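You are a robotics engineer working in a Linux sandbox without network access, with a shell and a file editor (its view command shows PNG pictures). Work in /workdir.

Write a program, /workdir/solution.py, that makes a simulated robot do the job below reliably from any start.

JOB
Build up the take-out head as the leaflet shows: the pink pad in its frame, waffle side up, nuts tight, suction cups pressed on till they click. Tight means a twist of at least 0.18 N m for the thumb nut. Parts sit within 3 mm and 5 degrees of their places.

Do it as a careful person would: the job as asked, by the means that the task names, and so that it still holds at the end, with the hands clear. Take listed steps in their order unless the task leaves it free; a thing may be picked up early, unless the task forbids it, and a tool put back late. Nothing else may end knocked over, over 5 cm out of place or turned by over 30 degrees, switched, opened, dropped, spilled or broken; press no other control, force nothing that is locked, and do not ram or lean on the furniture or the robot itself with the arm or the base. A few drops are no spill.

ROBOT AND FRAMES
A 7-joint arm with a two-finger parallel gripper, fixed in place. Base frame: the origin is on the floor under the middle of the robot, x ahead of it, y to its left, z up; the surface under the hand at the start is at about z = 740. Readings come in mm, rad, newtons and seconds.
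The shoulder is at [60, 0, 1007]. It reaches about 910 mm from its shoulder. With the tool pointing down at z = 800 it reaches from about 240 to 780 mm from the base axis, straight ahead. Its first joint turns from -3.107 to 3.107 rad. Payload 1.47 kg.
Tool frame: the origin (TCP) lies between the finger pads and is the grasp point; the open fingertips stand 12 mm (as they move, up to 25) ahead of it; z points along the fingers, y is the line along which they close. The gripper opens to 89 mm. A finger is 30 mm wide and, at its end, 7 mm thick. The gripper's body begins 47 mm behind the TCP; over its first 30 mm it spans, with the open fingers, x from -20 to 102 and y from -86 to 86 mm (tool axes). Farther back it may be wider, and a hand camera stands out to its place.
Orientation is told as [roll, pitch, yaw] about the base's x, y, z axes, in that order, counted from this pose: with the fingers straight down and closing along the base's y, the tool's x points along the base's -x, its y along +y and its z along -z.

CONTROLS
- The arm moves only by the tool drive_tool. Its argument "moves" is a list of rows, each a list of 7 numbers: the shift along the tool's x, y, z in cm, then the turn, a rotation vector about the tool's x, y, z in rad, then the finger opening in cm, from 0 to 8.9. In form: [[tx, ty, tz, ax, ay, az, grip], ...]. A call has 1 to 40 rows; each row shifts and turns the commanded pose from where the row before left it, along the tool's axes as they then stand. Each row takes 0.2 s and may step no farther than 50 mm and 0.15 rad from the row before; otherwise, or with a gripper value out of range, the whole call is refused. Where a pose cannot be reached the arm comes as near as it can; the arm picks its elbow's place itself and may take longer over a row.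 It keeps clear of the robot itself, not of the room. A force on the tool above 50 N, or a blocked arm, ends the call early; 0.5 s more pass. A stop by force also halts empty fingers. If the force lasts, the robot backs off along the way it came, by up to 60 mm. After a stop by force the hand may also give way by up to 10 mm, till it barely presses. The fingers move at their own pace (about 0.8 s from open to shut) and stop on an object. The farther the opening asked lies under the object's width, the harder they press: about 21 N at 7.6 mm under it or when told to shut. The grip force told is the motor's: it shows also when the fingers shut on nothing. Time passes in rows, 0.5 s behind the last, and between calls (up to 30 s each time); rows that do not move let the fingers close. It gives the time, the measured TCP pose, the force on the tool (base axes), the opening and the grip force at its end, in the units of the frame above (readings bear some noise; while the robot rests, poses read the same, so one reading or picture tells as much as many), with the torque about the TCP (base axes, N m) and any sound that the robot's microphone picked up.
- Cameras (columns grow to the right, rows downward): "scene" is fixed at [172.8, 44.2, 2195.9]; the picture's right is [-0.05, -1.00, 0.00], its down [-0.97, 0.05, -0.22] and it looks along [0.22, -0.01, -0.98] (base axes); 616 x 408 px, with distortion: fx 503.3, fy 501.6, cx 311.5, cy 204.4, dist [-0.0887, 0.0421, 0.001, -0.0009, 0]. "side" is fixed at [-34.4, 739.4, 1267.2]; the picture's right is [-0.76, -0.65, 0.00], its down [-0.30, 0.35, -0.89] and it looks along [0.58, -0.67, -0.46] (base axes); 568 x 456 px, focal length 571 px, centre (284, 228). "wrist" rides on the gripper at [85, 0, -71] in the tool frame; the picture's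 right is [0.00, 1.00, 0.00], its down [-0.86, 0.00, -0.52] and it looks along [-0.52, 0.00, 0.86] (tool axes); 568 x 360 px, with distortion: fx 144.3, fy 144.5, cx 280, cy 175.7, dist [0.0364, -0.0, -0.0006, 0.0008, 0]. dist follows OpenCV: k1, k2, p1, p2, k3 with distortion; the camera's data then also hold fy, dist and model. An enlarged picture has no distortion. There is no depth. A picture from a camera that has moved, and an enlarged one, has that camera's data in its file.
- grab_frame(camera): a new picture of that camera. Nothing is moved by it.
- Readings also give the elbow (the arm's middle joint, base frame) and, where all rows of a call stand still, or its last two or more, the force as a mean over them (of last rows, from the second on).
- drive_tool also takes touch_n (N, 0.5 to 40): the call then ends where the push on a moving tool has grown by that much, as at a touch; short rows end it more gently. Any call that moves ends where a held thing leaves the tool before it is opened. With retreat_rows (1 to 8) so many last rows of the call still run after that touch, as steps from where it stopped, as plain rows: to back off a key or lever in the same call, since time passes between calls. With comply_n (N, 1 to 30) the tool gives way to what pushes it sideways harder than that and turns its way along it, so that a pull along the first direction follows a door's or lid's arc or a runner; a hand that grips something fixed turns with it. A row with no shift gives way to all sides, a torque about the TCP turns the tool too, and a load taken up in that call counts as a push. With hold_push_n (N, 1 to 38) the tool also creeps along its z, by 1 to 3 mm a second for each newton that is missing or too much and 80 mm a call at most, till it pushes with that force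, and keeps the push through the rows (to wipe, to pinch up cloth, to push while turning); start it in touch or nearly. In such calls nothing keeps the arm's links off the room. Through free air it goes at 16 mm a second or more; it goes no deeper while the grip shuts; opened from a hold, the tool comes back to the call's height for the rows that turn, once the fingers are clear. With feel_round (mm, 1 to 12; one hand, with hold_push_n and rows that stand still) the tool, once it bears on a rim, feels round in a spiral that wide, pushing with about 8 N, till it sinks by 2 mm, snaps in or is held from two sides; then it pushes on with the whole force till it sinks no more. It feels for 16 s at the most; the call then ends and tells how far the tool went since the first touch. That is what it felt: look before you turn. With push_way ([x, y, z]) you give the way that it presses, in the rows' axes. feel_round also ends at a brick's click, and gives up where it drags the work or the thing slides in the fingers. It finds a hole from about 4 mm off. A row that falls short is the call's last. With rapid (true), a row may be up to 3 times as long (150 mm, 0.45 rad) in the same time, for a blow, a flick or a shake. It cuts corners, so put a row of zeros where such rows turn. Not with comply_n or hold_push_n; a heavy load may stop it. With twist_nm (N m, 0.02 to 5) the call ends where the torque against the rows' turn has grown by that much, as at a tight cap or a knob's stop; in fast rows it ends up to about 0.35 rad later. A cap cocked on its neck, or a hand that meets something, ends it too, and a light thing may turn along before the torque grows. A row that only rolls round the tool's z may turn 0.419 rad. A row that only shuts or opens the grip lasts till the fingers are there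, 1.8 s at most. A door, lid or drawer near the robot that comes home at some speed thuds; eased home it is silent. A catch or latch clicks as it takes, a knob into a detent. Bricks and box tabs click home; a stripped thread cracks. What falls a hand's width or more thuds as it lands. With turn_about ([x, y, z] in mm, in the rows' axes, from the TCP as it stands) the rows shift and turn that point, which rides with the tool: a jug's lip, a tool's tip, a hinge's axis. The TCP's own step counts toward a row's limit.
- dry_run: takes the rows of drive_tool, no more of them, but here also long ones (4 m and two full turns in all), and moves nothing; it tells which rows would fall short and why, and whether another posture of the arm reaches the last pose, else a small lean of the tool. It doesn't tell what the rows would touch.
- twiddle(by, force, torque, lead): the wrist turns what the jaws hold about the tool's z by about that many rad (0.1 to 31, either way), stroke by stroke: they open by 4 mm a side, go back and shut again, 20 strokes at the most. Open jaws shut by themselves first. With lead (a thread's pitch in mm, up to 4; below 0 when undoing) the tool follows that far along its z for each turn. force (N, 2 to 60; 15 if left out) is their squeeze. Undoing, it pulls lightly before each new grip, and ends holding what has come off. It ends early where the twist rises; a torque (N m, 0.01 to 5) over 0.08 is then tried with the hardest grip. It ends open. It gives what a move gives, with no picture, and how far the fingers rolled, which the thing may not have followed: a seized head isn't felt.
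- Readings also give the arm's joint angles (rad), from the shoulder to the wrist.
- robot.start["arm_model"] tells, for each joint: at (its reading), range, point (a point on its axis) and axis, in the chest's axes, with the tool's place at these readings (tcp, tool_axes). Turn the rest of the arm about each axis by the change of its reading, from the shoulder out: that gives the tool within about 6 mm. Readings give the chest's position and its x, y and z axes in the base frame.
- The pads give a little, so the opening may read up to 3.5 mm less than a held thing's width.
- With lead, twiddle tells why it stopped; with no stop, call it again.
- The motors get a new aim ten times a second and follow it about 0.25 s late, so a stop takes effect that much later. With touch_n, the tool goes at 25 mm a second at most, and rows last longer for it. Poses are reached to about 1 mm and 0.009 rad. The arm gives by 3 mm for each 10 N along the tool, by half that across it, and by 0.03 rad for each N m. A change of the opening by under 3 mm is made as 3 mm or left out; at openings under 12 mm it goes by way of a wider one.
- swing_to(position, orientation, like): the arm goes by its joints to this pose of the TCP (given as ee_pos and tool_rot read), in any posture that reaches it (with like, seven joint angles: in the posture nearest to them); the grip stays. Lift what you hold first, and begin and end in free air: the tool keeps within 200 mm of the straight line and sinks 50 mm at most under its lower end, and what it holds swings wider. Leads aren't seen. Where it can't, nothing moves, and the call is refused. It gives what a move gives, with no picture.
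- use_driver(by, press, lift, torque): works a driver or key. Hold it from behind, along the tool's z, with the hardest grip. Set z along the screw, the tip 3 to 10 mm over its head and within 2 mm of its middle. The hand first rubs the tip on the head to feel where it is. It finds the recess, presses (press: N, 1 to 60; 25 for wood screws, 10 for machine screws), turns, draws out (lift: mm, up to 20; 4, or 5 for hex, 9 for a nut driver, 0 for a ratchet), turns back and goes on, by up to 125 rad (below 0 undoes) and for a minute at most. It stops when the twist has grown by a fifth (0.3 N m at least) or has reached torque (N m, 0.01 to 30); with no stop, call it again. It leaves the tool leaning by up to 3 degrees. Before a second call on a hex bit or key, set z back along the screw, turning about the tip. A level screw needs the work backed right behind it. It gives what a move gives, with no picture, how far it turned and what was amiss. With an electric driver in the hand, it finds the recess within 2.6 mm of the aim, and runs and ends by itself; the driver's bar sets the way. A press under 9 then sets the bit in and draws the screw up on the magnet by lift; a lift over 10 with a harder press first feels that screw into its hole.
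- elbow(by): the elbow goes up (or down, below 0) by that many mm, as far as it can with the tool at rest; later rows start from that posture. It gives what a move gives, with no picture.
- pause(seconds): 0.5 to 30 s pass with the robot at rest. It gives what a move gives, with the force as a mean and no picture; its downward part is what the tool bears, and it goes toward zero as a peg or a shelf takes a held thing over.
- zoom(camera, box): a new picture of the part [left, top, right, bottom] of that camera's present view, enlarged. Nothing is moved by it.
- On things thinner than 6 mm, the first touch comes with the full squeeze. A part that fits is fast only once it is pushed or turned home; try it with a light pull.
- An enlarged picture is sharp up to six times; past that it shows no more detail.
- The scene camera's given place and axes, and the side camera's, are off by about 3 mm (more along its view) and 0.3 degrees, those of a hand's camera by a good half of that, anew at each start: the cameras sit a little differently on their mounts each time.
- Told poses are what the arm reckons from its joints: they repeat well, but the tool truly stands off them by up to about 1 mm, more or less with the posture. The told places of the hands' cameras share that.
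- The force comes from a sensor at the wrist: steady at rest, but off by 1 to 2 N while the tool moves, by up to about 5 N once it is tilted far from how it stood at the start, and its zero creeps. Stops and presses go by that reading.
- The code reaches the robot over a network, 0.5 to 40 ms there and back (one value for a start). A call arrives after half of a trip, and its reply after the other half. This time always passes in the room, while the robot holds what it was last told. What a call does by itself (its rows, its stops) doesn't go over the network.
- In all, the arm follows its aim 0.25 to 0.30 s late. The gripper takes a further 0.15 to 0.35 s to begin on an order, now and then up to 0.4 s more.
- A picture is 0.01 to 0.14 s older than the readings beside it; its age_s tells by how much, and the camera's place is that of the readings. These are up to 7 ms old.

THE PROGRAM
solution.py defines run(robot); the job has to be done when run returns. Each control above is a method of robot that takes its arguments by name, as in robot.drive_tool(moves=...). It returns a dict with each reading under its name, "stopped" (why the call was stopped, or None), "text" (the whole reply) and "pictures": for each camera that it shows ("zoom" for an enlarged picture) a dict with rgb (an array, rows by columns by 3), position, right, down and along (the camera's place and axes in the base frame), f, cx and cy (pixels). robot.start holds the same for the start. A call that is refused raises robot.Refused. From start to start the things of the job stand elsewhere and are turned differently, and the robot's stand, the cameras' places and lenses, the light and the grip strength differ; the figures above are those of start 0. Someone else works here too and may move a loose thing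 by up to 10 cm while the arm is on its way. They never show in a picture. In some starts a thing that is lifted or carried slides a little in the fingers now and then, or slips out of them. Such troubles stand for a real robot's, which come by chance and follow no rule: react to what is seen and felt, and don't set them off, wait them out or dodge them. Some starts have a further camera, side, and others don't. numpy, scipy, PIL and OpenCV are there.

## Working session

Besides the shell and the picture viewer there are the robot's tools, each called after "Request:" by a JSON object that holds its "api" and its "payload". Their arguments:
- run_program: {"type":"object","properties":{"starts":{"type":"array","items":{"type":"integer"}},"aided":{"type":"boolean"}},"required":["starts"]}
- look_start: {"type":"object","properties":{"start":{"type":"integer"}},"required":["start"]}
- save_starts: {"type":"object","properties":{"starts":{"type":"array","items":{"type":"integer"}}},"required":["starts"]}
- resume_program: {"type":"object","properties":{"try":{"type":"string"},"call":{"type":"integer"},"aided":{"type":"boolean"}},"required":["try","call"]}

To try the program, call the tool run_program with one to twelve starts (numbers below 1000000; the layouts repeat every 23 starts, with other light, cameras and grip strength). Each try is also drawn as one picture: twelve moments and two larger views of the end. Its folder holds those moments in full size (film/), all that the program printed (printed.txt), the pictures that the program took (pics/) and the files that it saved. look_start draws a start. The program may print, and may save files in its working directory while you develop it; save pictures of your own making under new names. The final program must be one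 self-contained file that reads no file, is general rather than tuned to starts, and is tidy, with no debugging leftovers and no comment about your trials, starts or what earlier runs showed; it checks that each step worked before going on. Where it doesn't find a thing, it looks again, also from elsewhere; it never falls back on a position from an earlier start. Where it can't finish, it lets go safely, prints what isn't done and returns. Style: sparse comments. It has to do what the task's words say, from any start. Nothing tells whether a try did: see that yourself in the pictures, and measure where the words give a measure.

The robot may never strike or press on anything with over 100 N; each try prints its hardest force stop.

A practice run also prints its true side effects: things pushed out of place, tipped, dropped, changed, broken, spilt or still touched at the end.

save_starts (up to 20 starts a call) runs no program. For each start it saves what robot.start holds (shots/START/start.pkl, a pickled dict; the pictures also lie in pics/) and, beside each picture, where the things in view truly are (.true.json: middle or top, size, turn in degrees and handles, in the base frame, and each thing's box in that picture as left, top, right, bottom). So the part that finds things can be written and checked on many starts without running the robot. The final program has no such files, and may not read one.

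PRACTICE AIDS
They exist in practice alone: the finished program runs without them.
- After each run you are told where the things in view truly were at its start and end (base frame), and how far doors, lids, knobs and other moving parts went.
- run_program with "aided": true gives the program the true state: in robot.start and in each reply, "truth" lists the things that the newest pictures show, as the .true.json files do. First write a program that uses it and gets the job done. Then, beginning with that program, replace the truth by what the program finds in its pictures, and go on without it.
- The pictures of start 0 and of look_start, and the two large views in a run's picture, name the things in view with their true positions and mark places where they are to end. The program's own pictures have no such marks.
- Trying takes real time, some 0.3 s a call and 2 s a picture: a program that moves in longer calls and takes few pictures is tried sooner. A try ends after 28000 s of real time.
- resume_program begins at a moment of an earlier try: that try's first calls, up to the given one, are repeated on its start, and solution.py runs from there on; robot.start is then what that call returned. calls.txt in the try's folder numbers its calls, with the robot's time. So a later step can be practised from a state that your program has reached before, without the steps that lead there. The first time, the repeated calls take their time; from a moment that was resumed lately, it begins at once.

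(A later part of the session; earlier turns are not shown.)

Request:
{"api": "run_program", "payload": {"starts": [19,36,42,65,28,37,40,63,1012,1014,1019,1021], "aided": true}}

```text
start 19: the program ran to its end; ended at 1559 s after 917 calls; force stops 0; side effects: none; picture: runs/029_start19/film.png
truly, at the start (base frame, mm): backing plate middle [404.0, 476.0, 746.0], turned -33.0 degrees; pink waffle pad middle [727.0, 395.0, 753.0], turned 114.0 degrees; pad frame middle [634.0, 552.0, 747.0], turned 40.0 degrees; cup arm middle [608.0, -14.0, 759.0], turned 46.0 degrees; cup arm middle [456.0, 322.0, 759.0], turned -23.0 degrees; thumb nut middle [450.0, -87.0, 749.0], turned 83.0 degrees; suction cup middle [524.0, 344.0, 751.0], turned -78.0 degrees; thumb nut middle [688.0, 87.0, 749.0], turned 169.0 degrees; suction cup middle [538.0, 77.0, 751.0], turned 59.0 degrees; thumb nut middle [719.0, -29.0, 749.0], turned 61.0 degrees; suction cup middle [410.0, 11.0, 751.0], turned -84.0 degrees; thumb nut middle [640.0, -104.0, 749.0], turned -63.0 degrees; suction cup middle [747.0, 104.0, 751.0], turned 94.0 degrees
truly, at the end (base frame, mm): backing plate middle [621.0, 270.0, 778.0], turned -90.0 degrees; pink waffle pad middle [621.0, 270.0, 793.0], turned 90.0 degrees; pad frame middle [621.0, 269.0, 791.0], turned 90.0 degrees; cup arm middle [621.0, 162.0, 787.0], turned 90.0 degrees; cup arm middle [620.0, 378.0, 787.0], turned -90.0 degrees; thumb nut middle [620.0, 378.0, 791.0], turned 106.0 degrees; suction cup middle [573.0, 162.0, 809.0], turned -77.0 degrees; thumb nut middle [620.0, 217.0, 807.0], turned 146.0 degrees; suction cup middle [669.0, 162.0, 809.0], turned 58.0 degrees; thumb nut middle [620.0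, 323.0, 807.0], turned 17.0 degrees; suction cup middle [668.0, 377.0, 809.0], turned 99.0 degrees; thumb nut middle [620.0, 162.0, 791.0], turned -58.0 degrees; suction cup middle [572.0, 378.0, 809.0], turned -83.0 degrees
Trouble: the pad frame slipped out of the fingers.
Trouble: the cup arm slipped out of the fingers.
Trouble: the suction cup slipped out of the fingers.
Trouble: the suction cup slipped out of the fingers.
Trouble: the suction cup wasn't where it had been.
Trouble: the suction cup slipped out of the fingers.
Trouble: the suction cup slipped out of the fingers.
Trouble: the suction cup slipped out of the fingers.
The take-out head is built.

start 36: the program ran to its end; ended at 1219 s after 714 calls; force stops 0; side effects: none; picture: runs/029_start36/film.png
truly, at the start (base frame, mm): backing plate middle [390.0, 295.0, 746.0], turned -90.0 degrees; pink waffle pad middle [743.0, 265.0, 753.0], turned -27.0 degrees; pad frame middle [709.0, 401.0, 747.0], turned -61.0 degrees; cup arm middle [692.0, -33.0, 759.0], turned 83.0 degrees; cup arm middle [549.0, 18.0, 759.0], turned -78.0 degrees; thumb nut middle [536.0, -72.0, 749.0], turned -168.0 degrees; suction cup middle [750.0, -102.0, 751.0], turned -177.0 degrees; thumb nut middle [623.0, -283.0, 749.0], turned 14.0 degrees; suction cup middle [567.0, -126.0, 751.0], turned -63.0 degrees; thumb nut middle [478.0, -161.0, 749.0], turned 150.0 degrees; suction cup middle [458.0, 178.0, 751.0], turned 60.0 degrees; thumb nut middle [741.0, 118.0, 749.0], turned 31.0 degrees; suction cup middle [642.0, -119.0, 751.0], turned -124.0 degrees
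truly, at the end (base frame, mm): backing plate middle [620.0, 219.0, 778.0], turned -90.0 degrees; pink waffle pad middle [621.0, 219.0, 793.0], turned -90.0 degrees; pad frame middle [621.0, 220.0, 791.0], turned -90.0 degrees; cup arm middle [620.0, 328.0, 787.0], turned 90.0 degrees; cup arm middle [621.0, 112.0, 787.0], turned -90.0 degrees; thumb nut middle [620.0, 273.0, 807.0], turned 169.0 degrees; suction cup middle [669.0, 112.0, 809.0], turned -163.0 degrees; thumb nut middle [620.0, 328.0, 791.0], turned 49.0 degrees; suction cup middle [572.0, 328.0, 809.0], turned -33.0 degrees; thumb nut middle [620.0, 112.0, 791.0], turned 153.0 degrees; suction cup middle [573.0, 111.0, 809.0], turned 15.0 degrees; thumb nut middle [620.0, 167.0, 807.0], turned 21.0 degrees; suction cup middle [668.0, 328.0, 809.0], turned -94.0 degrees
Trouble: the backing plate slipped out of the fingers.
Trouble: the cup arm slipped out of the fingers.
The take-out head is built.

start 42: the program ran to its end; ended at 1211 s after 720 calls; force stops 0; side effects: none; picture: runs/029_start42/film.png
truly, at the start (base frame, mm): backing plate middle [404.0, 476.0, 746.0], turned -33.0 degrees; pink waffle pad middle [727.0, 395.0, 753.0], turned 114.0 degrees; pad frame middle [634.0, 552.0, 747.0], turned 40.0 degrees; cup arm middle [608.0, -14.0, 759.0], turned 46.0 degrees; cup arm middle [456.0, 322.0, 759.0], turned -23.0 degrees; thumb nut middle [450.0, -87.0, 749.0], turned 83.0 degrees; suction cup middle [524.0, 344.0, 751.0], turned -78.0 degrees; thumb nut middle [688.0, 87.0, 749.0], turned 169.0 degrees; suction cup middle [538.0, 77.0, 751.0], turned 59.0 degrees; thumb nut middle [719.0, -29.0, 749.0], turned 61.0 degrees; suction cup middle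 [410.0, 11.0, 751.0], turned -84.0 degrees; thumb nut middle [640.0, -104.0, 749.0], turned -63.0 degrees; suction cup middle [747.0, 104.0, 751.0], turned 94.0 degrees
truly, at the end (base frame, mm): backing plate middle [621.0, 270.0, 778.0], turned -90.0 degrees; pink waffle pad middle [621.0, 270.0, 793.0], turned 90.0 degrees; pad frame middle [620.0, 270.0, 791.0], turned 90.0 degrees; cup arm middle [620.0, 162.0, 787.0], turned 90.0 degrees; cup arm middle [621.0, 378.0, 787.0], turned -90.0 degrees; thumb nut middle [620.0, 378.0, 791.0], turned 104.0 degrees; suction cup middle [573.0, 378.0, 809.0], turned -92.0 degrees; thumb nut middle [620.0, 217.0, 807.0], turned 163.0 degrees; suction cup middle [572.0, 162.0, 809.0], turned 74.0 degrees; thumb nut middle [620.0, 323.0, 807.0], turned 20.0 degrees; suction cup middle [669.0, 377.0, 809.0], turned -9.0 degrees; thumb nut middle [620.0, 162.0, 791.0], turned -55.0 degrees; suction cup middle [668.0, 162.0, 809.0], turned 64.0 degrees
Trouble: the cup arm slipped out of the fingers.
Trouble: the cup arm slipped out of the fingers.
The take-out head is built.

start 65: the program ran to its end; ended at 1431 s after 782 calls; force stops 0; side effects: none; picture: runs/029_start65/film.png
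truly, at the start (base frame, mm): backing plate middle [404.0, 476.0, 746.0], turned -33.0 degrees; pink waffle pad middle [727.0, 395.0, 753.0], turned 114.0 degrees; pad frame middle [634.0, 552.0, 747.0], turned 40.0 degrees; cup arm middle [608.0, -14.0, 759.0], turned 46.0 degrees; cup arm middle [456.0, 322.0, 759.0], turned -23.0 degrees; thumb nut middle [450.0, -87.0, 749.0], turned 83.0 degrees; suction cup middle [524.0, 344.0, 751.0], turned -78.0 degrees; thumb nut middle [688.0, 87.0, 749.0], turned 169.0 degrees; suction cup middle [538.0, 77.0, 751.0], turned 59.0 degrees; thumb nut middle [719.0, -29.0, 749.0], turned 61.0 degrees; suction cup middle [410.0, 11.0, 751.0], turned -84.0 degrees; thumb nut middle [640.0, -104.0, 749.0], turned -63.0 degrees; suction cup middle [747.0, 104.0, 751.0], turned 94.0 degrees
truly, at the end (base frame, mm): backing plate middle [620.0, 270.0, 778.0], turned -90.0 degrees; pink waffle pad middle [620.0, 270.0, 793.0], turned 90.0 degrees; pad frame middle [621.0, 269.0, 791.0], turned 90.0 degrees; cup arm middle [620.0, 378.0, 787.0], turned -90.0 degrees; cup arm middle [621.0, 162.0, 787.0], turned -90.0 degrees; thumb nut middle [620.0, 378.0, 791.0], turned 98.0 degrees; suction cup middle [572.0, 378.0, 809.0], turned -78.0 degrees; thumb nut middle [620.0, 217.0, 807.0], turned 165.0 degrees; suction cup middle [573.0, 162.0, 809.0], turned 29.0 degrees; thumb nut middle [620.0, 323.0, 807.0], turned 19.0 degrees; suction cup middle [668.0, 378.0, 809.0], turned 20.0 degrees; thumb nut middle [620.0, 162.0, 791.0], turned -62.0 degrees; suction cup middle [669.0, 162.0, 809.0], turned 98.0 degrees
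Trouble: the pad slipped out of the fingers.
Trouble: the cup arm slipped out of the fingers.
Trouble: the cup arm doesn't stay put.
Trouble: the cup arm slipped out of the fingers.
Trouble: the cup arm slipped out of the fingers.
The take-out head is built.

start 28: the program ran to its end; ended at 1447 s after 832 calls; force stops 0; side effects: none; picture: runs/029_start28/film.png
truly, at the start (base frame, mm): backing plate middle [445.0, 442.0, 746.0], turned 73.0 degrees; pink waffle pad middle [592.0, 539.0, 753.0], turned 165.0 degrees; pad frame middle [435.0, 606.0, 747.0], turned -137.0 degrees; cup arm middle [488.0, 279.0, 759.0], turned -141.0 degrees; cup arm middle [834.0, 34.0, 759.0], turned -34.0 degrees; thumb nut middle [546.0, 3.0, 749.0], turned -81.0 degrees; suction cup middle [773.0, -58.0, 751.0], turned -38.0 degrees; thumb nut middle [726.0, 64.0, 749.0], turned 88.0 degrees; suction cup middle [609.0, 174.0, 751.0], turned -125.0 degrees; thumb nut middle [479.0, 113.0, 749.0], turned -62.0 degrees; suction cup middle [499.0, -141.0, 751.0], turned 12.0 degrees; thumb nut middle [548.0, -163.0, 749.0], turned -174.0 degrees; suction cup middle [646.0, 109.0, 751.0], turned 90.0 degrees
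truly, at the end (base frame, mm): backing plate middle [620.0, 320.0, 778.0], turned 90.0 degrees; pink waffle pad middle [621.0, 320.0, 793.0], turned -90.0 degrees; pad frame middle [620.0, 320.0, 791.0], turned -90.0 degrees; cup arm middle [620.0, 428.0, 787.0], turned 90.0 degrees; cup arm middle [620.0, 212.0, 787.0], turned -90.0 degrees; thumb nut middle [620.0, 212.0, 791.0], turned -94.0 degrees; suction cup middle [572.0, 428.0, 809.0], turned -8.0 degrees; thumb nut middle [620.0, 373.0, 807.0], turned 45.0 degrees; suction cup middle [572.0, 212.0, 809.0], turned -139.0 degrees; thumb nut middle [620.0, 267.0, 807.0], turned -77.0 degrees; suction cup middle [668.0, 428.0, 809.0], turned -3.0 degrees; thumb nut middle [620.0, 428.0, 791.0], turned -149.0 degrees; suction cup middle [668.0, 212.0, 809.0], turned 106.0 degrees
Trouble: the cup arm slipped out of the fingers.
Trouble: the cup arm slipped out of the fingers.
Trouble: the cup arm slipped out of the fingers.
Trouble: the cup arm slipped out of the fingers.
The take-out head is built.

start 37: the program ran to its end; ended at 1553 s after 869 calls; force stops 0; side effects: none; picture: runs/029_start37/film.png
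truly, at the start (base frame, mm): backing plate middle [574.0, 433.0, 746.0], turned 0.0 degrees; pink waffle pad middle [603.0, 558.0, 753.0], turned 94.0 degrees; pad frame middle [752.0, 470.0, 747.0], turned 71.0 degrees; cup arm middle [481.0, 249.0, 759.0], turned 4.0 degrees; cup arm middle [692.0, 98.0, 759.0], turned 179.0 degrees; thumb nut middle [571.0, 99.0, 749.0], turned 154.0 degrees; suction cup middle [694.0, -234.0, 751.0], turned -163.0 degrees; thumb nut middle [785.0, -152.0, 749.0], turned 50.0 degrees; suction cup middle [448.0, 15.0, 751.0], turned 94.0 degrees; thumb nut middle [435.0, -104.0, 749.0], turned -128.0 degrees; suction cup middle [764.0, 100.0, 751.0], turned 85.0 degrees; thumb nut middle [532.0, 147.0, 749.0], turned 90.0 degrees; suction cup middle [332.0, 212.0, 751.0], turned -126.0 degrees
truly, at the end (base frame, mm): backing plate middle [620.0, 270.0, 778.0], turned 90.0 degrees; pink waffle pad middle [620.0, 270.0, 793.0], turned 90.0 degrees; pad frame middle [620.0, 270.0, 791.0], turned 90.0 degrees; cup arm middle [620.0, 162.0, 787.0], turned -91.0 degrees; cup arm middle [620.0, 378.0, 787.0], turned 90.0 degrees; thumb nut middle [620.0, 217.0, 807.0], turned 113.0 degrees; suction cup middle [668.0, 377.0, 809.0], turned -44.0 degrees; thumb nut middle [620.0, 162.0, 791.0], turned 54.0 degrees; suction cup middle [572.0, 163.0, 810.0], turned 94.0 degrees; thumb nut middle [620.0, 323.0, 807.0], turned -152.0 degrees; suction cup middle [668.0, 161.0, 809.0], turned 85.0 degrees; thumb nut middle [620.0, 378.0, 791.0], turned 19.0 degrees; suction cup middle [572.0, 378.0, 809.0], turned -141.0 degrees
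Trouble: the thumb nut slipped out of the fingers.
Trouble: the cup arm slipped out of the fingers.
Trouble: the cup arm slipped out of the fingers.
Trouble: the cup arm slipped out of the fingers.
The take-out head is built.

start 40: the program ran to its end; ended at 1482 s after 857 calls; force stops 0; side effects: none; picture: runs/029_start40/film.png
truly, at the start (base frame, mm): backing plate middle [540.0, 446.0, 746.0], turned -4.0 degrees; pink waffle pad middle [677.0, 505.0, 753.0], turned -18.0 degrees; pad frame middle [776.0, 447.0, 747.0], turned 107.0 degrees; cup arm middle [558.0, -225.0, 759.0], turned 27.0 degrees; cup arm middle [418.0, 238.0, 759.0], turned -115.0 degrees; thumb nut middle [810.0, -50.0, 749.0], turned 107.0 degrees; suction cup middle [485.0, 63.0, 751.0], turned -125.0 degrees; thumb nut middle [490.0, -7.0, 749.0], turned -173.0 degrees; suction cup middle [759.0, -81.0, 751.0], turned -166.0 degrees; thumb nut middle [617.0, -20.0, 749.0], turned 85.0 degrees; suction cup middle [687.0, 63.0, 751.0], turned -12.0 degrees; thumb nut middle [548.0, 181.0, 749.0], turned 170.0 degrees; suction cup middle [538.0, -130.0, 751.0], turned 55.0 degrees
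truly, at the end (base frame, mm): backing plate middle [670.0, 270.0, 778.0], turned -90.0 degrees; pink waffle pad middle [670.0, 270.0, 793.0], turned -90.0 degrees; pad frame middle [670.0, 270.0, 791.0], turned 90.0 degrees; cup arm middle [671.0, 162.0, 787.0], turned 90.0 degrees; cup arm middle [671.0, 378.0, 787.0], turned 90.0 degrees; thumb nut middle [670.0, 378.0, 791.0], turned 115.0 degrees; suction cup middle [623.0, 161.0, 809.0], turned -141.0 degrees; thumb nut middle [670.0, 162.0, 791.0], turned 177.0 degrees; suction cup middle [719.0, 378.0, 809.0], turned 150.0 degrees; thumb nut middle [670.0, 323.0, 807.0], turned 45.0 degrees; suction cup middle [719.0, 162.0, 809.0], turned -13.0 degrees; thumb nut middle [670.0, 217.0, 807.0], turned 143.0 degrees; suction cup middle [623.0, 378.0, 809.0], turned 101.0 degrees
Trouble: the backing plate slipped out of the fingers.
Trouble: the backing plate slipped out of the fingers.
Trouble: the cup arm slipped out of the fingers.
Trouble: the cup arm slipped out of the fingers.
Trouble: the cup arm slipped out of the fingers.
The take-out head is built.

start 63: the program ran to its end; ended at 1836 s after 1027 calls; force stops 0; side effects: none; picture: runs/029_start63/film.png
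truly, at the start (base frame, mm): backing plate middle [540.0, 446.0, 746.0], turned -4.0 degrees; pink waffle pad middle [676.0, 505.0, 753.0], turned -18.0 degrees; pad frame middle [775.0, 447.0, 747.0], turned 107.0 degrees; cup arm middle [558.0, -225.0, 759.0], turned 27.0 degrees; cup arm middle [418.0, 238.0, 759.0], turned -115.0 degrees; thumb nut middle [810.0, -50.0, 749.0], turned 107.0 degrees; suction cup middle [485.0, 63.0, 751.0], turned -125.0 degrees; thumb nut middle [490.0, -7.0, 749.0], turned -173.0 degrees; suction cup middle [759.0, -81.0, 751.0], turned -166.0 degrees; thumb nut middle [617.0, -20.0, 749.0], turned 85.0 degrees; suction cup middle [687.0, 63.0, 751.0], turned -12.0 degrees; thumb nut middle [548.0, 181.0, 749.0], turned 170.0 degrees; suction cup middle [538.0, -130.0, 751.0], turned 55.0 degrees
truly, at the end (base frame, mm): backing plate middle [670.0, 270.0, 778.0], turned -90.0 degrees; pink waffle pad middle [670.0, 270.0, 793.0], turned 90.0 degrees; pad frame middle [670.0, 271.0, 791.0], turned 90.0 degrees; cup arm middle [670.0, 378.0, 787.0], turned 90.0 degrees; cup arm middle [671.0, 162.0, 787.0], turned 90.0 degrees; thumb nut middle [670.0, 162.0, 791.0], turned 95.0 degrees; suction cup middle [718.0, 378.0, 809.0], turned 175.0 degrees; thumb nut middle [670.0, 323.0, 807.0], turned 149.0 degrees; suction cup middle [719.0, 162.0, 809.0], turned -150.0 degrees; thumb nut middle [670.0, 217.0, 807.0], turned 74.0 degrees; suction cup middle [623.0, 162.0, 809.0], turned -13.0 degrees; thumb nut middle [670.0, 378.0, 791.0], turned -171.0 degrees; suction cup middle [622.0, 378.0, 809.0], turned 125.0 degrees
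Trouble: the pad slipped out of the fingers.
Trouble: the pad slipped out of the fingers.
Trouble: the cup arm slipped out of the fingers.
Trouble: the arm was stopped (fell short).
Trouble: the cup arm wasn't where it had been.
Trouble: the thumb nut slipped out of the fingers.
Trouble: the suction cup slipped out of the fingers.
Trouble: the suction cup slipped out of the fingers.
Trouble: the suction cup wasn't where it had been.
The take-out head is built.

start 1012: the program ran to its end; ended at 1212 s after 719 calls; force stops 0; side effects: none; picture: runs/029_start1012/film.png
truly, at the start (base frame, mm): backing plate middle [369.0, 247.0, 746.0], turned 30.0 degrees; pink waffle pad middle [527.0, 234.0, 753.0], turned -27.0 degrees; pad frame middle [651.0, 389.0, 747.0], turned 108.0 degrees; cup arm middle [459.0, 24.0, 759.0], turned 163.0 degrees; cup arm middle [843.0, -218.0, 759.0], turned 175.0 degrees; thumb nut middle [552.0, -314.0, 749.0], turned 105.0 degrees; suction cup middle [732.0, 96.0, 751.0], turned 1.0 degrees; thumb nut middle [493.0, -106.0, 749.0], turned -20.0 degrees; suction cup middle [642.0, -158.0, 751.0], turned -175.0 degrees; thumb nut middle [510.0, -208.0, 749.0], turned 112.0 degrees; suction cup middle [320.0, -74.0, 751.0], turned -172.0 degrees; thumb nut middle [571.0, -401.0, 749.0], turned 73.0 degrees; suction cup middle [749.0, -274.0, 751.0], turned 73.0 degrees
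truly, at the end (base frame, mm): backing plate middle [620.0, 20.0, 778.0], turned -90.0 degrees; pink waffle pad middle [621.0, 20.0, 793.0], turned -90.0 degrees; pad frame middle [621.0, 20.0, 791.0], turned 90.0 degrees; cup arm middle [621.0, -88.0, 787.0], turned 90.0 degrees; cup arm middle [621.0, 128.0, 787.0], turned 90.0 degrees; thumb nut middle [620.0, -88.0, 791.0], turned 111.0 degrees; suction cup middle [669.0, -88.0, 809.0], turned -14.0 degrees; thumb nut middle [620.0, -33.0, 807.0], turned -27.0 degrees; suction cup middle [573.0, -88.0, 809.0], turned -174.0 degrees; thumb nut middle [620.0, 73.0, 807.0], turned 97.0 degrees; suction cup middle [573.0, 128.0, 809.0], turned -157.0 degrees; thumb nut middle [620.0, 128.0, 791.0], turned 95.0 degrees; suction cup middle [669.0, 128.0, 809.0], turned 133.0 degrees
Trouble: the backing plate slipped out of the fingers.
Trouble: the backing plate slipped out of the fingers.
The take-out head is built.

start 1014: the program ran to its end; ended at 502 s after 227 calls; force stops 0; side effects: none; picture: runs/029_start1014/film.png
truly, at the start (base frame, mm): backing plate middle [455.0, 171.0, 746.0], turned -161.0 degrees; pink waffle pad middle [495.0, 274.0, 753.0], turned -8.0 degrees; pad frame middle [645.0, 595.0, 747.0], turned 75.0 degrees; cup arm middle [701.0, 76.0, 759.0], turned -15.0 degrees; cup arm middle [513.0, -49.0, 759.0], turned 0.0 degrees; thumb nut middle [638.0, -200.0, 749.0], turned 99.0 degrees; suction cup middle [778.0, 97.0, 751.0], turned -110.0 degrees; thumb nut middle [668.0, -102.0, 749.0], turned -29.0 degrees; suction cup middle [751.0, -36.0, 751.0], turned 98.0 degrees; thumb nut middle [545.0, 77.0, 749.0], turned 86.0 degrees; suction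 cup middle [697.0, -207.0, 751.0], turned -62.0 degrees; thumb nut middle [422.0, 76.0, 749.0], turned -150.0 degrees; suction cup middle [761.0, 162.0, 751.0], turned -155.0 degrees
truly, at the end (base frame, mm): backing plate middle [621.0, 220.0, 778.0], turned -90.0 degrees; pink waffle pad middle [621.0, 220.0, 793.0], turned -90.0 degrees; pad frame middle [727.0, 604.0, 747.0], turned 71.0 degrees; cup arm middle [701.0, 76.0, 759.0], turned -15.0 degrees; cup arm middle [513.0, -49.0, 759.0], turned 0.0 degrees; thumb nut middle [638.0, -200.0, 749.0], turned 99.0 degrees; suction cup middle [778.0, 97.0, 751.0], turned -110.0 degrees; thumb nut middle [668.0, -102.0, 749.0], turned -29.0 degrees; suction cup middle [751.0, -36.0, 751.0], turned 98.0 degrees; thumb nut middle [545.0, 77.0, 749.0], turned 86.0 degrees; suction cup middle [697.0, -207.0, 751.0], turned -62.0 degrees; thumb nut middle [422.0, 76.0, 749.0], turned -150.0 degrees; suction cup middle [761.0, 162.0, 751.0], turned -155.0 degrees
Trouble: the pad frame wasn't where it had been.
Trouble: the pad frame lies where the hand can't get at it.
Trouble: the pad frame lies where the hand can't get at it.
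Trouble: the pad frame lies where the hand can't get at it.
Trouble: the pad frame lies where the hand can't get at it.
Trouble: the pad frame lies where the hand can't get at it.
Trouble: the pad frame lies where the hand can't get at it.
Trouble: the pad frame lies where the hand can't get at it.
Trouble: the pad frame lies where the hand can't get at it.
Trouble: the pad frame lies where the hand can't get at it.
Trouble: the pad frame lies where the hand can't get at it.
Trouble: the pad frame lies where the hand can't get at it.
Trouble: the pad frame lies where the hand can't get at it.
Trouble: the pad frame lies where the hand can't get at it.
Trouble: the pad frame lies where the hand can't get at it.
Not done: pad and frame, and the steps after it.

start 1019: the program ran to its end; ended at 1090 s after 693 calls; force stops 0; side effects: none; picture: runs/029_start1019/film.png
truly, at the start (base frame, mm): backing plate middle [594.0, 332.0, 746.0], turned -100.0 degrees; pink waffle pad middle [494.0, 307.0, 753.0], turned -105.0 degrees; pad frame middle [816.0, 377.0, 747.0], turned 10.0 degrees; cup arm middle [549.0, -40.0, 759.0], turned -95.0 degrees; cup arm middle [490.0, -205.0, 759.0], turned -93.0 degrees; thumb nut middle [500.0, 179.0, 749.0], turned -107.0 degrees; suction cup middle [579.0, -312.0, 751.0], turned -58.0 degrees; thumb nut middle [538.0, 21.0, 749.0], turned -113.0 degrees; suction cup middle [490.0, -132.0, 751.0], turned 13.0 degrees; thumb nut middle [434.0, 14.0, 749.0], turned 146.0 degrees; suction cup middle [767.0, -140.0, 751.0], turned 14.0 degrees; thumb nut middle [571.0, -122.0, 749.0], turned -19.0 degrees; suction cup middle [763.0, -261.0, 751.0], turned 77.0 degrees
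truly, at the end (base frame, mm): backing plate middle [621.0, 120.0, 778.0], turned -90.0 degrees; pink waffle pad middle [620.0, 120.0, 793.0], turned -90.0 degrees; pad frame middle [620.0, 120.0, 791.0], turned 90.0 degrees; cup arm middle [620.0, 12.0, 787.0], turned -90.0 degrees; cup arm middle [621.0, 228.0, 787.0], turned -90.0 degrees; thumb nut middle [620.0, 173.0, 807.0], turned -167.0 degrees; suction cup middle [669.0, 228.0, 809.0], turned 1.0 degrees; thumb nut middle [620.0, 67.0, 807.0], turned -143.0 degrees; suction cup middle [572.0, 12.0, 809.0], turned 13.0 degrees; thumb nut middle [620.0, 228.0, 791.0], turned 134.0 degrees; suction cup middle [668.0, 12.0, 809.0], turned 28.0 degrees; thumb nut middle [620.0, 12.0, 791.0], turned -31.0 degrees; suction cup middle [573.0, 228.0, 809.0], turned 137.0 degrees
Trouble: the backing plate wasn't where it had been.
The take-out head is built.

start 1021: the program ran to its end; ended at 1568 s after 932 calls; force stops 0; side effects: none; picture: runs/029_start1021/film.png
truly, at the start (base frame, mm): backing plate middle [494.0, 436.0, 746.0], turned 134.0 degrees; pink waffle pad middle [632.0, 393.0, 753.0], turned 75.0 degrees; pad frame middle [783.0, 438.0, 747.0], turned 39.0 degrees; cup arm middle [582.0, -156.0, 759.0], turned 93.0 degrees; cup arm middle [776.0, -183.0, 759.0], turned -171.0 degrees; thumb nut middle [743.0, 27.0, 749.0], turned 118.0 degrees; suction cup middle [750.0, 277.0, 751.0], turned 7.0 degrees; thumb nut middle [689.0, -127.0, 749.0], turned -148.0 degrees; suction cup middle [745.0, 132.0, 751.0], turned 29.0 degrees; thumb nut middle [423.0, -154.0, 749.0], turned -62.0 degrees; suction cup middle [470.0, -239.0, 751.0], turned 81.0 degrees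; thumb nut middle [439.0, -44.0, 749.0], turned 14.0 degrees; suction cup middle [568.0, 95.0, 751.0], turned -160.0 degrees
truly, at the end (base frame, mm): backing plate middle [670.0, 170.0, 778.0], turned 90.0 degrees; pink waffle pad middle [670.0, 170.0, 793.0], turned 90.0 degrees; pad frame middle [670.0, 170.0, 791.0], turned -90.0 degrees; cup arm middle [670.0, 62.0, 787.0], turned 90.0 degrees; cup arm middle [670.0, 278.0, 787.0], turned -90.0 degrees; thumb nut middle [670.0, 117.0, 807.0], turned 104.0 degrees; suction cup middle [718.0, 278.0, 809.0], turned -101.0 degrees; thumb nut middle [670.0, 223.0, 807.0], turned -176.0 degrees; suction cup middle [622.0, 62.0, 809.0], turned 30.0 degrees; thumb nut middle [670.0, 278.0, 791.0], turned -44.0 degrees; suction cup middle [718.0, 62.0, 809.0], turned 111.0 degrees; thumb nut middle [670.0, 62.0, 791.0], turned 2.0 degrees; suction cup middle [622.0, 278.0, 809.0], turned -14.0 degrees
Trouble: the pad frame slipped out of the fingers.
Trouble: the suction cup wasn't where it had been.
Trouble: the suction cup slipped out of the fingers.
Trouble: the suction cup slipped out of the fingers.
Trouble: the suction cup couldn't be reached without touching something.
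Trouble: the suction cup couldn't be reached without touching something.
Trouble: the suction cup slipped out of the fingers.
The take-out head is built.
```

```bash
cd /workdir; python summ.py 029 1014 | head -80; grep -n "DRAG\|TROUBLE\|DROP" runs/029_start1014/log.txt | head -40
```

```text
== start 1014 upd  |50 plate:  |93 pad:  |122 frame: e0.01 [T@131 pad frame wasn't where it had been] search upd loc(frame 724.5,602.4,745.4 up1.0 w1.75) fetch(frame) drag(frame) search upd loc(frame 724.8,602.3,745.5 up1.0 w1.8) fetch(frame) drag(frame) search upd loc(frame 724.3,601.9,746.7 up0.99 w1.75) fetch(frame) drag(frame) search upd loc(frame 725.1,602.2,745.6 up1.0 w1.82) fetch(frame) drag(frame) search upd loc(frame 724.9,602.2,745.6 up1.0 w1.84) fetch(frame) drag(frame) search upd loc(frame 724.8,602.2,746.1 up1.0 w1.82) fetch(frame) drag(frame) search upd loc(frame 724.6,602.1,746.5 up1.0 w1.83) fetch(frame) drag(frame) search upd loc(frame 724.5,601.4,747.2 up1.0 w1.82) fetch(frame) drag(frame) search upd loc(frame 725.3,602.2,745.3 up1.0 w1.83) fetch(frame) drag(frame) search upd loc(frame 724.8,602.9,744.1 up1.0 w1.8)  |377 pad:  |377 frame: fetch(frame) drag(frame) [T@377 pad frame lies where hand can't get at it] search upd loc(frame 725.0,602.0,746.3 up1.0 w1.83) fetch(frame) drag(frame) search upd loc(frame 725.5,602.7,743.8 up1.0 w1.71)  |432 pad:  |432 frame: fetch(frame) drag(frame) [T@432 pad frame lies where hand can't get at it] search upd loc(frame 725.8,602.9,743.9 up1.0 w1.77)  |458 pad:  |458 frame: fetch(frame) drag(frame) [T@458 pad frame lies where hand can't get at it] search upd loc(frame 724.6,601.9,746.7 up1.0 w1.8) fetch(frame) drag(frame)
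117:TROUBLE in lay the pad frame wasn't where it had been
138:DRAG <pad frame [724.5 602.8 745.4 y1.226 l0.000]>
160:DRAG <pad frame [724.8 602.7 745.4 y1.224 l0.000]>
182:DRAG <pad frame [723.9 602.6 746.6 y1.226 l0.000]>
204:DRAG <pad frame [724.9 602.7 745.6 y1.225 l0.000]>
226:DRAG <pad frame [724.7 602.7 745.6 y1.226 l0.000]>
248:DRAG <pad frame [724.6 602.7 746.0 y1.225 l0.000]>
270:DRAG <pad frame [724.4 602.7 746.5 y1.226 l0.000]>
292:DRAG <pad frame [724.4 602.0 747.2 y1.224 l0.000]>
314:DRAG <pad frame [725.1 602.7 745.3 y1.227 l0.000]>
347:DRAG <pad frame [725.4 603.0 740.0 y1.234 l0.000]>
349:TROUBLE in lay the pad frame lies where the hand can't get at it
370:DRAG <pad frame [724.7 602.6 746.3 y1.226 l0.000]>
403:DRAG <pad frame [725.2 603.2 740.0 y1.230 l0.000]>
405:TROUBLE in lay the pad frame lies where the hand can't get at it
437:DRAG <pad frame [725.4 603.3 740.0 y1.230 l0.000]>
439:TROUBLE in lay the pad frame lies where the hand can't get at it
460:DRAG <pad frame [724.4 602.5 746.7 y1.225 l0.000]>
```

```bash
cd /workdir && cat src/g_bench.py
```

```text
# ---------------------------------------------------------------- what stands where, and how to get at it

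SPARE = 9.0        # the fingers open this much wider than a part
HOVER = 48.0       # the hand stands this far back to look
TILTS = (0, 0.17, -0.17, 0.35, -0.35, 0.52, 0.7, 0.85)


# A way to take a part: tool poses that serve alike, the fingers' opening, and the tool's pose
# when it puts the part down on the origin.
Way = collections.namedtuple("Way", "tools opening parked")


def hold_of(kind, tilt=0.0, offset=0.0):
    """The tool's pose in the axes of a part that it holds."""
    turn, dip = tool_turn(0, tilt), abs(math.sin(tilt))
    tip = (offset, 0, kind.grip[0]) + turn[:, 2] * (kind.grip[1] + 6 * dip)
    back = max(0, 2 + 15.5 * dip - tip[2]) / math.cos(tilt)
    return pose(tip - turn[:, 2] * (fingertip(kind.width) + back), turn)


def plain_ways(thing):
    """The ways to take a part that stands upright, the plainest first."""
    kind = thing.kind
    offsets = (0, 6, 10) if kind.round or kind is PAD else (0, 15, 30, 42)
    holds = {(tilt, side * offset) for tilt in TILTS[:-1] for offset in offsets for side in (-1, 1)}
    for tilt, offset in sorted(holds, key=lambda hold: (abs(hold[0] - 0.01) + 0.3 * (hold[1] / offsets[-1]) ** 2, hold)):
        hold = hold_of(kind, tilt, offset)
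        yield Way([thing.at @ flat(yaw=turn) @ hold for turn in kind.turns], kind.width + SPARE, hold)


def turning_holds(thing):
    """Holds on a fallen part that serve both where it lies and on another of its faces, each with a cost."""
    kind, needed = thing.kind, thing.face()[1]
    faces = [(up, quarters, kind.resting(up)) for up, quarters in kind.faces if quarters <= max(0, needed - kind.round)]
    for (point, axis, width), side, angle in itertools.product(kind.pinches, (-1, 1), np.arange(60) * PI / 30):
        across = side * np.eye(3)[axis]
        along = rot(across * angle)[:, axis - 1]
        turn = np.c_[np.cross(across, along), across, along]
        for (up, quarters, rest), offset in itertools.product(faces, range(-12, 13, 3)):
            steep = -np.array([thing.at[2, :3], up]) @ along
            if up[axis] or steep.min() < 0.45:
                continue
            hold = pose(point + turn @ (offset, 0, -fingertip(width)), turn)
            room = np.array([apply(at @ hold, hand_points(width))[:, 2].min() for at in (thing.at, rest)]) - (TABLE, 0) - 1.8
            lift = np.clip(2.5 * steep[1] - room[1], 0, 5 * kind.round)
            deepest = min(11, *(room + (0, lift + 1e-6)) / steep)
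            for depth in {deepest, min(deepest, 4)} if deepest >= 2.5 else ():
                cost = 10 * quarters - 2 * steep.sum() - 0.1 * depth + (offset / 15) ** 2 + abs(point[0]) / 50 + 0.2 * lift
                yield cost, shifted(hold, depth * along), width, shifted(rest, lift * UP)


def turning_ways(thing):
    """The ways to take a fallen part, those that bring it nearest to upright first."""
    kind, points = thing.kind, apply(thing.at, thing.kind.shape.points)
    turns = kind.turns[::2] if kind.round and abs(thing.at[2, 2]) > 0.95 else (0,)
    for _, hold, width, rest in sorted(turning_holds(thing), key=lambda found: found[0]):
        hand = hand_shape(width + SPARE).block(122, 172, -200, -46, 41)
        if all(clearance(points, hand.placed(backed(thing.at @ hold, back))) > 0.8 for back in (0, 8, 16, 32)):
            yield Way([thing.at @ flat(yaw=turn) @ hold for turn in turns], width + SPARE, rest @ hold)


def any_ways(thing):
    """The ways to take a part however it lies; a fallen round one is taken like a ball if it can't be turned."""
    kind = thing.kind
    if not thing.fallen():
        yield from plain_ways(thing)
    if thing.fallen() or kind is PAD:
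        yield from turning_ways(thing)
    if thing.fallen() and kind.round:
        ball = flat(*thing.middle()[:2], TABLE + thing.foot())
        for hold in (hold_of(CUP, tilt) for tilt in TILTS[:-1]):
            yield Way([ball @ flat(yaw=turn) @ hold for turn in kind.turns], kind.width + SPARE, hold)


def poke(place, yaw, tilt):
    """The tool's pose with the lowest corner, or the middle, of the shut fingertips at this place."""
    turn = tool_turn(yaw, tilt)
    return pose(place - turn @ (-15 * np.sign(tilt), 0, fingertip(0)), turn)


def backed(tool, distance=HOVER):
    """The pose from which the hand comes in to this one."""
    return shifted(tool, (UP - tool[:3, 2]) * distance / 2)


def moved(thing, at):
    """How far any part of the thing lies from where this pose puts it."""
    ends = np.array([(-1, 0, 0), (1, 0, 0)]) * (thing.kind.length - thing.kind.width) / 2 + thing.kind.middle
    return min(np.abs(apply(thing.at, ends) - apply(at, ends[::order])).max() for order in (1, -1))


class Bench:
    def __init__(self, arm):
        self.arm, self.head, self.leaflet = arm, None, None
        self.loose, self.built = [], []
        self.shunned = []       # tool poses at which a grasp has failed

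    def standing(self):
        """The solids of the leaflet, the head and what is built on it."""
        solids = [solid for thing in self.built for solid in thing.solids()]
        for shape, at in ((HEAD, self.head), (LEAFLET, self.leaflet)):
            solids += [] if at is None else shape.placed(at)
        return solids

    def solids(self, but=None):
        return self.standing() + [solid for thing in self.loose if thing is not but for solid in thing.solids()]

    def build(self, thing):
        self.loose.remove(thing)
        self.built.append(thing)

    def missing(self, kind):
        return kind.count - sum(thing.kind is kind for thing in self.loose + self.built)

    def update(self, plan):
        """Forgets the loose things that a plan shows to be gone, and takes over and gives the new ones in it."""
        standing, built = self.standing(), [thing.kind for thing in self.built]
        found = [thing for kind in KINDS if built.count(kind) < kind.count
                 for match, thing in plan.things(kind, standing) if match > 0.5]
        self.loose = [thing for thing in self.loose
                      if thing.fallen() or thing.foot() > 1 or not plan.shows(apply(thing.at, thing.kind.corners))
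                      or any(other.kind is thing.kind and moved(thing, other.at) < 12 for other in found)]
        count = len(self.loose)
        for thing in found:
            core = apply(thing.at, np.linspace(-0.3, 0.3, 7)[:, None] * (thing.kind.length, 0, 0) + 6 * UP)
            if self.missing(thing.kind) and clearance(core, self.solids()) > 2:
                self.loose.append(thing)
        return self.loose[count:]

    def knows(self, thing):
        """Whether another thing of that size is already known to be in its place."""
        return any(abs(other.kind.length - thing.kind.length) < 3 and norm(other.middle() - thing.middle()) < 9
                   for other in self.loose + self.built)

    def room(self, tool, gap, solids):
        """How far the hand stays from everything on its way in to this pose; below 0 where it can't go."""
        points = hand_points(round(gap))
        if apply(tool, points)[:, 2].min() < TABLE + 1 or not self.arm.reaches(tool, backed(tool), shifted(tool, 40 * UP)):
            return -1
        ways = [backed(tool, back) for back in (0, 7, 15, 30, HOVER)] + [shifted(backed(tool), 40 * UP)]
        return clearance(np.vstack([apply(way, points) for way in ways]), solids)

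    def best(self, tools, gap, but=None, watch=None):
        """The tool pose with most room, a free view of the watched points and least turning; or None."""
        solids, now, best, lowest = self.solids(but), self.arm.split(self.arm.aim)[1], None, np.inf

        def turning(tool):
            yaw = self.arm.split(tool)[1]
            return 0.6 * abs(yaw - now) + 3 * max(0, abs(yaw - PI) - 1.9)

        for tool in sorted(tools, key=turning):
            room = self.room(tool, gap, solids) if turning(tool) < lowest else -1
            if room > 1.2:
                cost = turning(tool) + max(0, 9 - room)
                if watch is not None:
                    cost += 12 * hidden(watch, apply(backed(tool), (85, 0, -71)), solids).mean()
                if cost < lowest:
                    best, lowest = tool, cost
        return best

    def grasp(self, thing, at, tools, gap):
        """The best of these tool poses on the thing when it stands at this pose; or None."""
        return self.best(tools, gap, thing, apply(at, thing.kind.corners * (0.7, 0.7, 0.8) + 3 * UP))

    def placing(self, thing, goal, way):
        """The best tool pose for putting the thing at its goal; or None."""
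        return self.grasp(thing, goal, [goal @ flat(yaw=turn) @ way.parked for turn in thing.kind.turns], way.opening)

    def choose(self, thing, ways, goal=None):
        """The first of the ways that can take the thing and suits the goal, with only its best tool pose left; or None."""
        for way in ways(thing):
            tools = [tool for tool in way.tools if not any(alike(tool, failed, 8, 0.3) for failed in self.shunned)]
            tool = self.grasp(thing, thing.at, tools, way.opening)
            if tool is not None and (goal is None or self.placing(thing, goal, way) is not None):
                return way._replace(tools=[tool])
        return None

    def slides(self, thing, tool, gap, lengths):
        """The level shifts along which the hand can draw the thing, each with the room that it then has."""
        solids, points = self.solids(thing), apply(thing.at, thing.kind.shape.points[::3])
        both = np.vstack([points, apply(tool, hand_points(round(gap)))])
        start, gain = clearance(both, solids), 0 if thing.fallen() else 0.03
        for angle in np.arange(16) * PI / 8:
            for length in range(6, max(lengths) + 1, 6):
                shift = heading(angle) * length
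                if clearance(both + shift, solids) < min(start - 0.3 + gain * length, 6):
                    break
                if length in lengths and self.arm.reaches(shifted(tool, shift), shifted(tool, shift + 40 * UP)):
                    yield shift, self.headroom(thing, shift)

    def headroom(self, thing, shift=(0, 0, 0)):
        """How far the thing stays from the others when it is lifted."""
        points = apply(thing.at, thing.kind.shape.points[::2]) + shift
        return clearance(np.vstack([points + UP * up for up in (0, 8, 16, 24)]), self.solids(thing))

    def handles(self, thing):
        """The ways to drag a part: by a fitting of an arm, in a slab's recess, or else by pressing on its top."""
        hooked = None if thing.fallen() else thing.kind
        rays = [apply(thing.at, point) + np.outer(np.arange(130), UP) for point, _, _ in thing.kind.pinches[-2:]]
        tops = [ray[distances(ray, thing.solids()) < 0.5][-1] for ray in rays]
        for tilt in (tilt for tilt in TILTS if tilt >= 0):
            tools = []
            for yaw in self.arm.bearing(thing.middle()) + PI + np.arange(-8, 9) * 0.3:
                if hooked is ARM:
                    turn, height = tool_turn(yaw, tilt), 17 + 11 * math.tan(min(tilt, 0.7))
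                    tools += [pose(apply(thing.at, (x, 0, height)) - turn[:, 2] * fingertip(14), turn)
                              for x in (-FITTING, FITTING)]
                elif hooked in (PLATE, FRAME):
                    floor, lead = POCKET if hooked is PLATE else 2, heading(yaw) * max(0, 15 - 19 * tilt) * (tilt > 0)
                    tools += [poke(apply(thing.at, (x, 0, floor)) + lead, yaw, tilt) for x in ((0, -12, 12) if tilt > 0.6 else (0,))]
                else:
                    tools += [poke(top, yaw, tilt) for top in tops]
            yield Way(tools, 24 if hooked is ARM else 0, None)

    def parking(self, thing, way, near):
        """The tool pose that puts the held thing down in easy reach, away from everything else; or None."""
        solids, places = self.solids(), [np.array([x, y, TABLE]) for x in range(340, 581, 30) for y in range(-240, 421, 30)]
        held, space = inverse(way.tools[0]) @ thing.at, thing.kind.length / 2 + (120 if thing.fallen() else 70)

        def cost(place):
            crowding = max(0, space - clearance(place + np.outer((5, 25), UP), solids))
            return 8 * crowding + 8 * max(0, self.arm.distance(place) - 600) + norm(place[:2] - near[:2])

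        def can_go_on(tool):
            after = Thing(thing.kind, tool @ held).settle(30)
            return not after.fallen() or self.choose(after, turning_ways)

        for rank, place in enumerate(sorted(places, key=cost)[:60]):
            tools = [flat(*place, yaw) @ way.parked for yaw in np.arange(12) * PI / 6]
            if thing.fallen():
                # leaning sideways leaves the part well placed for its next quarter turn
                tools = [tool for tool in tools if abs(tool[:3, 1] @ heading(self.arm.bearing(place))) > 0.8]
            tool = self.best(tools, way.opening)
            if tool is not None and (rank > 15 or can_go_on(tool)):
                return tool
        return None
```

View /workdir/runs/029_start1014/film.png

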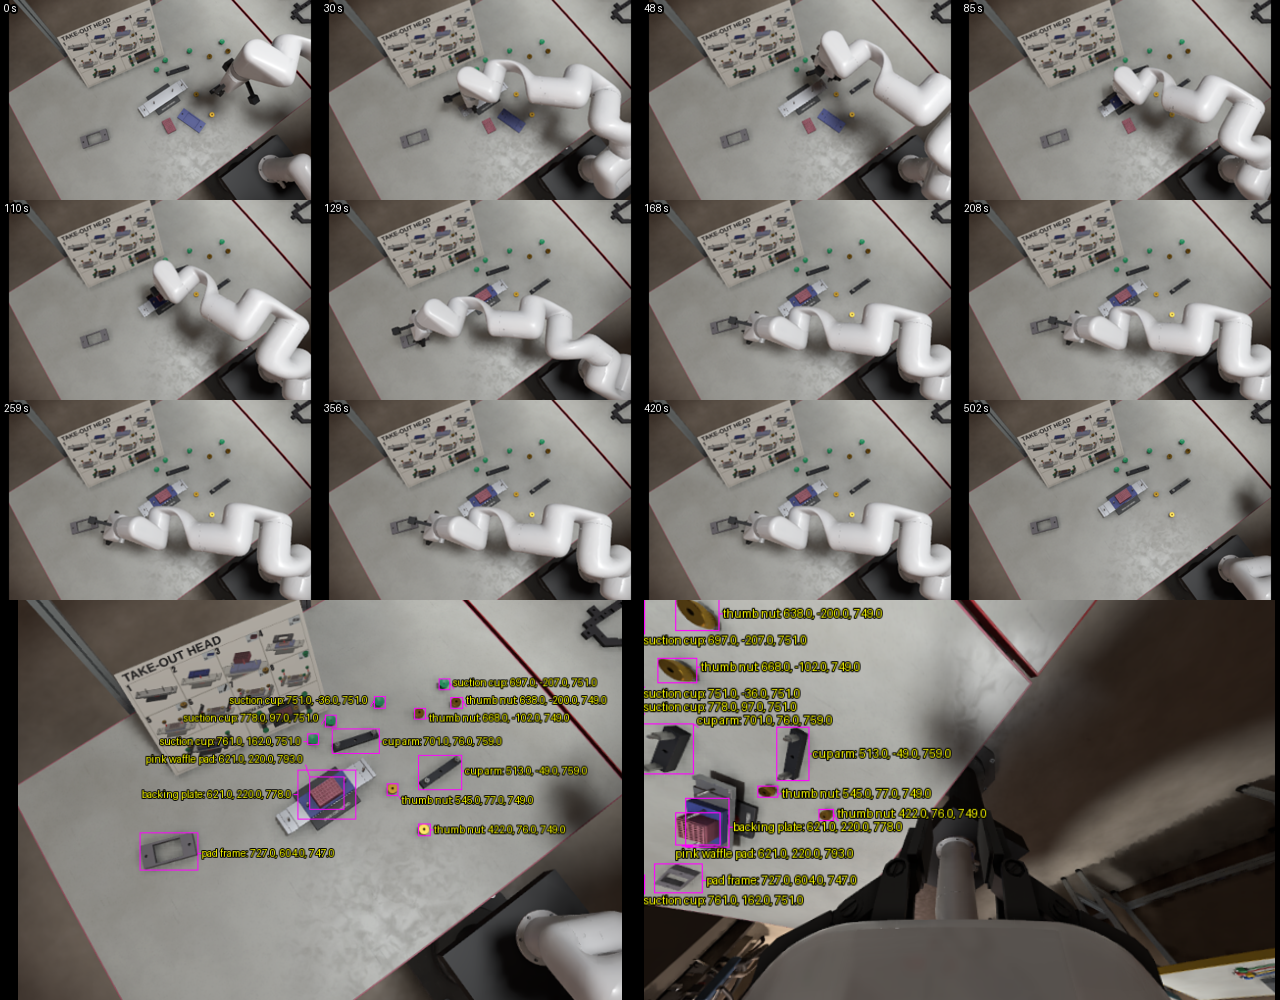

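```bash
cd /workdir && cat src/e_arm.py
```

```text
# ---------------------------------------------------------------- moving the arm

def tool_turn(yaw, tilt=0.0):
    """The tool's axes at this yaw, leaning by tilt toward the side of the hand camera."""
    return rot(UP * yaw) @ DOWN @ rot((0, tilt, 0))


class Arm:
    def __init__(self, robot):
        self.robot = robot
        model, chest = robot.start["arm_model"], np.array(robot.start["chest position"])
        self.zero = np.array(model["at"])
        self.low, self.high = np.array(model["range"]).T
        self.pivots, self.axes = np.array(model["point"]) + chest, np.array(model["axis"])
        self.tool = pose(np.array(model["tcp"]) + chest, Rotation.from_matrix(np.array(model["tool_axes"]).T).as_matrix())
        self.shoulder = self.pivots[0]
        self.clicks, self.swivel = 0, 0.0
        self.note(robot.start)
        self.aim, self.opening = self.at, min(self.gap, 89.0)

    def note(self, reply):
        self.clicks += any(sound in str(reply.get("heard", "")) for sound in ("snap", "click"))
        self.at = pose(reply["ee_pos"], Rotation.from_euler("xyz", reply["tool_rot"]).as_matrix() @ DOWN)
        self.joints, self.twist = np.array(reply["joint angles"]), reply["moment"][2]
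        self.gap, self.force = reply["finger_gap"], np.array(reply.get("mean force", reply["contact_force"]))
        return reply

    def bearing(self, place):
        return math.atan2(place[1] - self.shoulder[1], place[0] - self.shoulder[0])

    def distance(self, place):
        return norm(place[:2] - self.shoulder[:2])

    def forward(self, joints):
        total, pivots, axes = np.eye(4), [], []
        for change, pivot, axis in zip(joints - self.zero, self.pivots, self.axes):
            pivots.append(apply(total, pivot))
            axes.append(total[:3, :3] @ axis)
            turn = rot(axis * change)
            total = total @ pose(pivot - turn @ pivot, turn)
        return total @ self.tool, np.array(pivots), np.array(axes)

    def joints_for(self, goal, spare=0.12):
        """The joint angles that reach the pose with the elbow up, or None."""
        joints = np.array([self.bearing(goal[:3, 3]), 0.5, 0, 1.6, 0, 1.0, PI - self.split(goal)[1]])
        free = [0, 1, 3, 4, 5, 6]
        if min(norm(apply(goal, (0, 0, back))[:2]) for back in (0, -200)) < 235:
            return None
        for _ in range(25):
            at, pivots, axes = self.forward(joints)
            error = np.r_[(goal[:3, 3] - at[:3, 3]) / 300, rotvec(goal[:3, :3] @ at[:3, :3].T)]
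            if np.abs(error).max() < 1e-3:
                within = (joints > self.low + spare).all() and (joints < self.high - spare).all()
                return joints if within and joints[3] > 0.5 and joints[5] > 0.15 else None
            rates = np.vstack([np.cross(axes, at[:3, 3] - pivots).T / 300, axes.T])[:, free]
            step = np.linalg.solve(rates.T @ rates + 1e-4 * np.eye(6), rates.T @ error)
            joints[free] += step * min(1.0, 0.4 / np.abs(step).max())
        return None

    def reaches(self, *goals):
        return all(self.joints_for(goal) is not None for goal in goals)

    def split(self, at):
        """A tool pose's lean as a rotation vector in its own axes, and its yaw from the arm's bearing."""
        axis = np.cross(-UP, at[:3, 2])
        lean = axis * math.atan2(norm(axis), -at[2, 2]) / max(norm(axis), 1e-9)
        level = rot(-lean) @ at[:3, :3]
        return lean @ level, (math.atan2(-level[0, 1], level[1, 1]) - self.bearing(at[:3, 3])) % (2 * PI)

    def path(self, start, goal, step=45.0):
        """Poses along a straight line; the wrist turns the way that its range allows."""
        (lean, yaw), (last_lean, last_yaw) = self.split(start), self.split(goal)
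        here, there = start[:3, 3], goal[:3, 3]

        def between(share):
            place = here + share * (there - here)
            level = tool_turn(yaw + share * (last_yaw - yaw) + self.bearing(place))
            return pose(place, level @ rot(lean + share * (last_lean - lean)))

        probes = [between(share)[:3, :3] for share in np.linspace(0, 1, 21)]
        turn = 20 * max(norm(rotvec(first.T @ second)) for first, second in zip(probes, probes[1:]))
        count = max(1, math.ceil(norm(there - here) / step), math.ceil(turn / 0.135))
        return [between(share) for share in np.arange(1, count + 1) / count]

    def drive(self, poses, still=0, **options):
        """Runs through the poses; gives why the arm stopped early, or None."""
        poses = [self.aim] + list(poses)
        poses += poses[-1:] * still
        steps = [inverse(a) @ b for a, b in zip(poses, poses[1:])]
        rows = [np.r_[s[:3, 3] / 10, rotvec(s[:3, :3]), self.opening / 10].round(7).tolist() for s in steps]
        for first in range(0, len(rows), 40):
            stop = self.note(self.robot.drive_tool(moves=rows[first:first + 40], **options))["stopped"]
            goal = poses[min(first + 40, len(rows))]
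            error = np.r_[self.at[:3, 3] - goal[:3, 3], rotvec(self.at[:3, :3] @ goal[:3, :3].T)]
            if stop and "row's line" in stop:
                way = goal[:3, 3] - poses[first][:3, 3]
                self.aim = shifted(goal, way * (error[:3] @ way) / max(way @ way, 1e-9))
            elif stop or norm(error[:3]) > 6 + norm(self.force) or norm(error[3:]) > 0.04:
                self.aim, stop = self.at, stop or "fell short"
            elif norm(self.force) < 3:
                self.aim = nudged(goal, error * (0.8 if norm(goal[:3, 3] - poses[first][:3, 3]) > 100 else 0.35))
            else:
                self.aim = goal
            if stop:
                return stop
        return None

    def route(self, goals, step=45.0):
        poses = [self.aim]
        for goal in goals:
            poses += self.path(poses[-1], goal, step)
        return poses[1:]

    def move(self, *goals, step=45.0, still=0, **options):
        return self.drive(self.route(goals, step), still, **options)

    def shift(self, way, **options):
        return self.move(shifted(self.aim, way), **options)

    def grip(self, opening):
        self.opening = float(np.clip(opening, 0, 89))
        self.drive([], still=2)

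    def unwind(self):
        """Rolls the wrist away from the end of its range."""
        if abs(self.split(self.aim)[1] - PI) > 2.6:
            self.drive([self.aim @ flat(yaw=-np.sign(self.joints[6]) * roll) for roll in (0.3, 0.6, 0.9)])

    def unflip(self):
        """Turns a flipped shoulder back, in free air where the upper arm stands nearly upright."""
        bearing, back = self.bearing(self.aim[:3, 3]), self.aim
        self.move(pose((*(self.shoulder + 410 * heading(bearing))[:2], 1020), tool_turn(bearing + self.split(back)[1])))
        joints, angles = self.joints_for(self.aim, 0), Rotation.from_matrix(self.aim[:3, :3] @ DOWN).as_euler("xyz")
        if joints is not None:
            self.note(self.robot.swing_to(position=self.aim[:3, 3].tolist(), orientation=angles.tolist(), like=joints.tolist()))
        return self.move(back)

    def raise_elbow(self):
        """The tool stands truest with the elbow straight up."""
        if abs(self.joints[2]) > 0.2 and abs(self.joints[2] - self.swivel) > 0.15:
            self.note(self.robot.elbow(by=150))
            self.swivel = self.joints[2]
```

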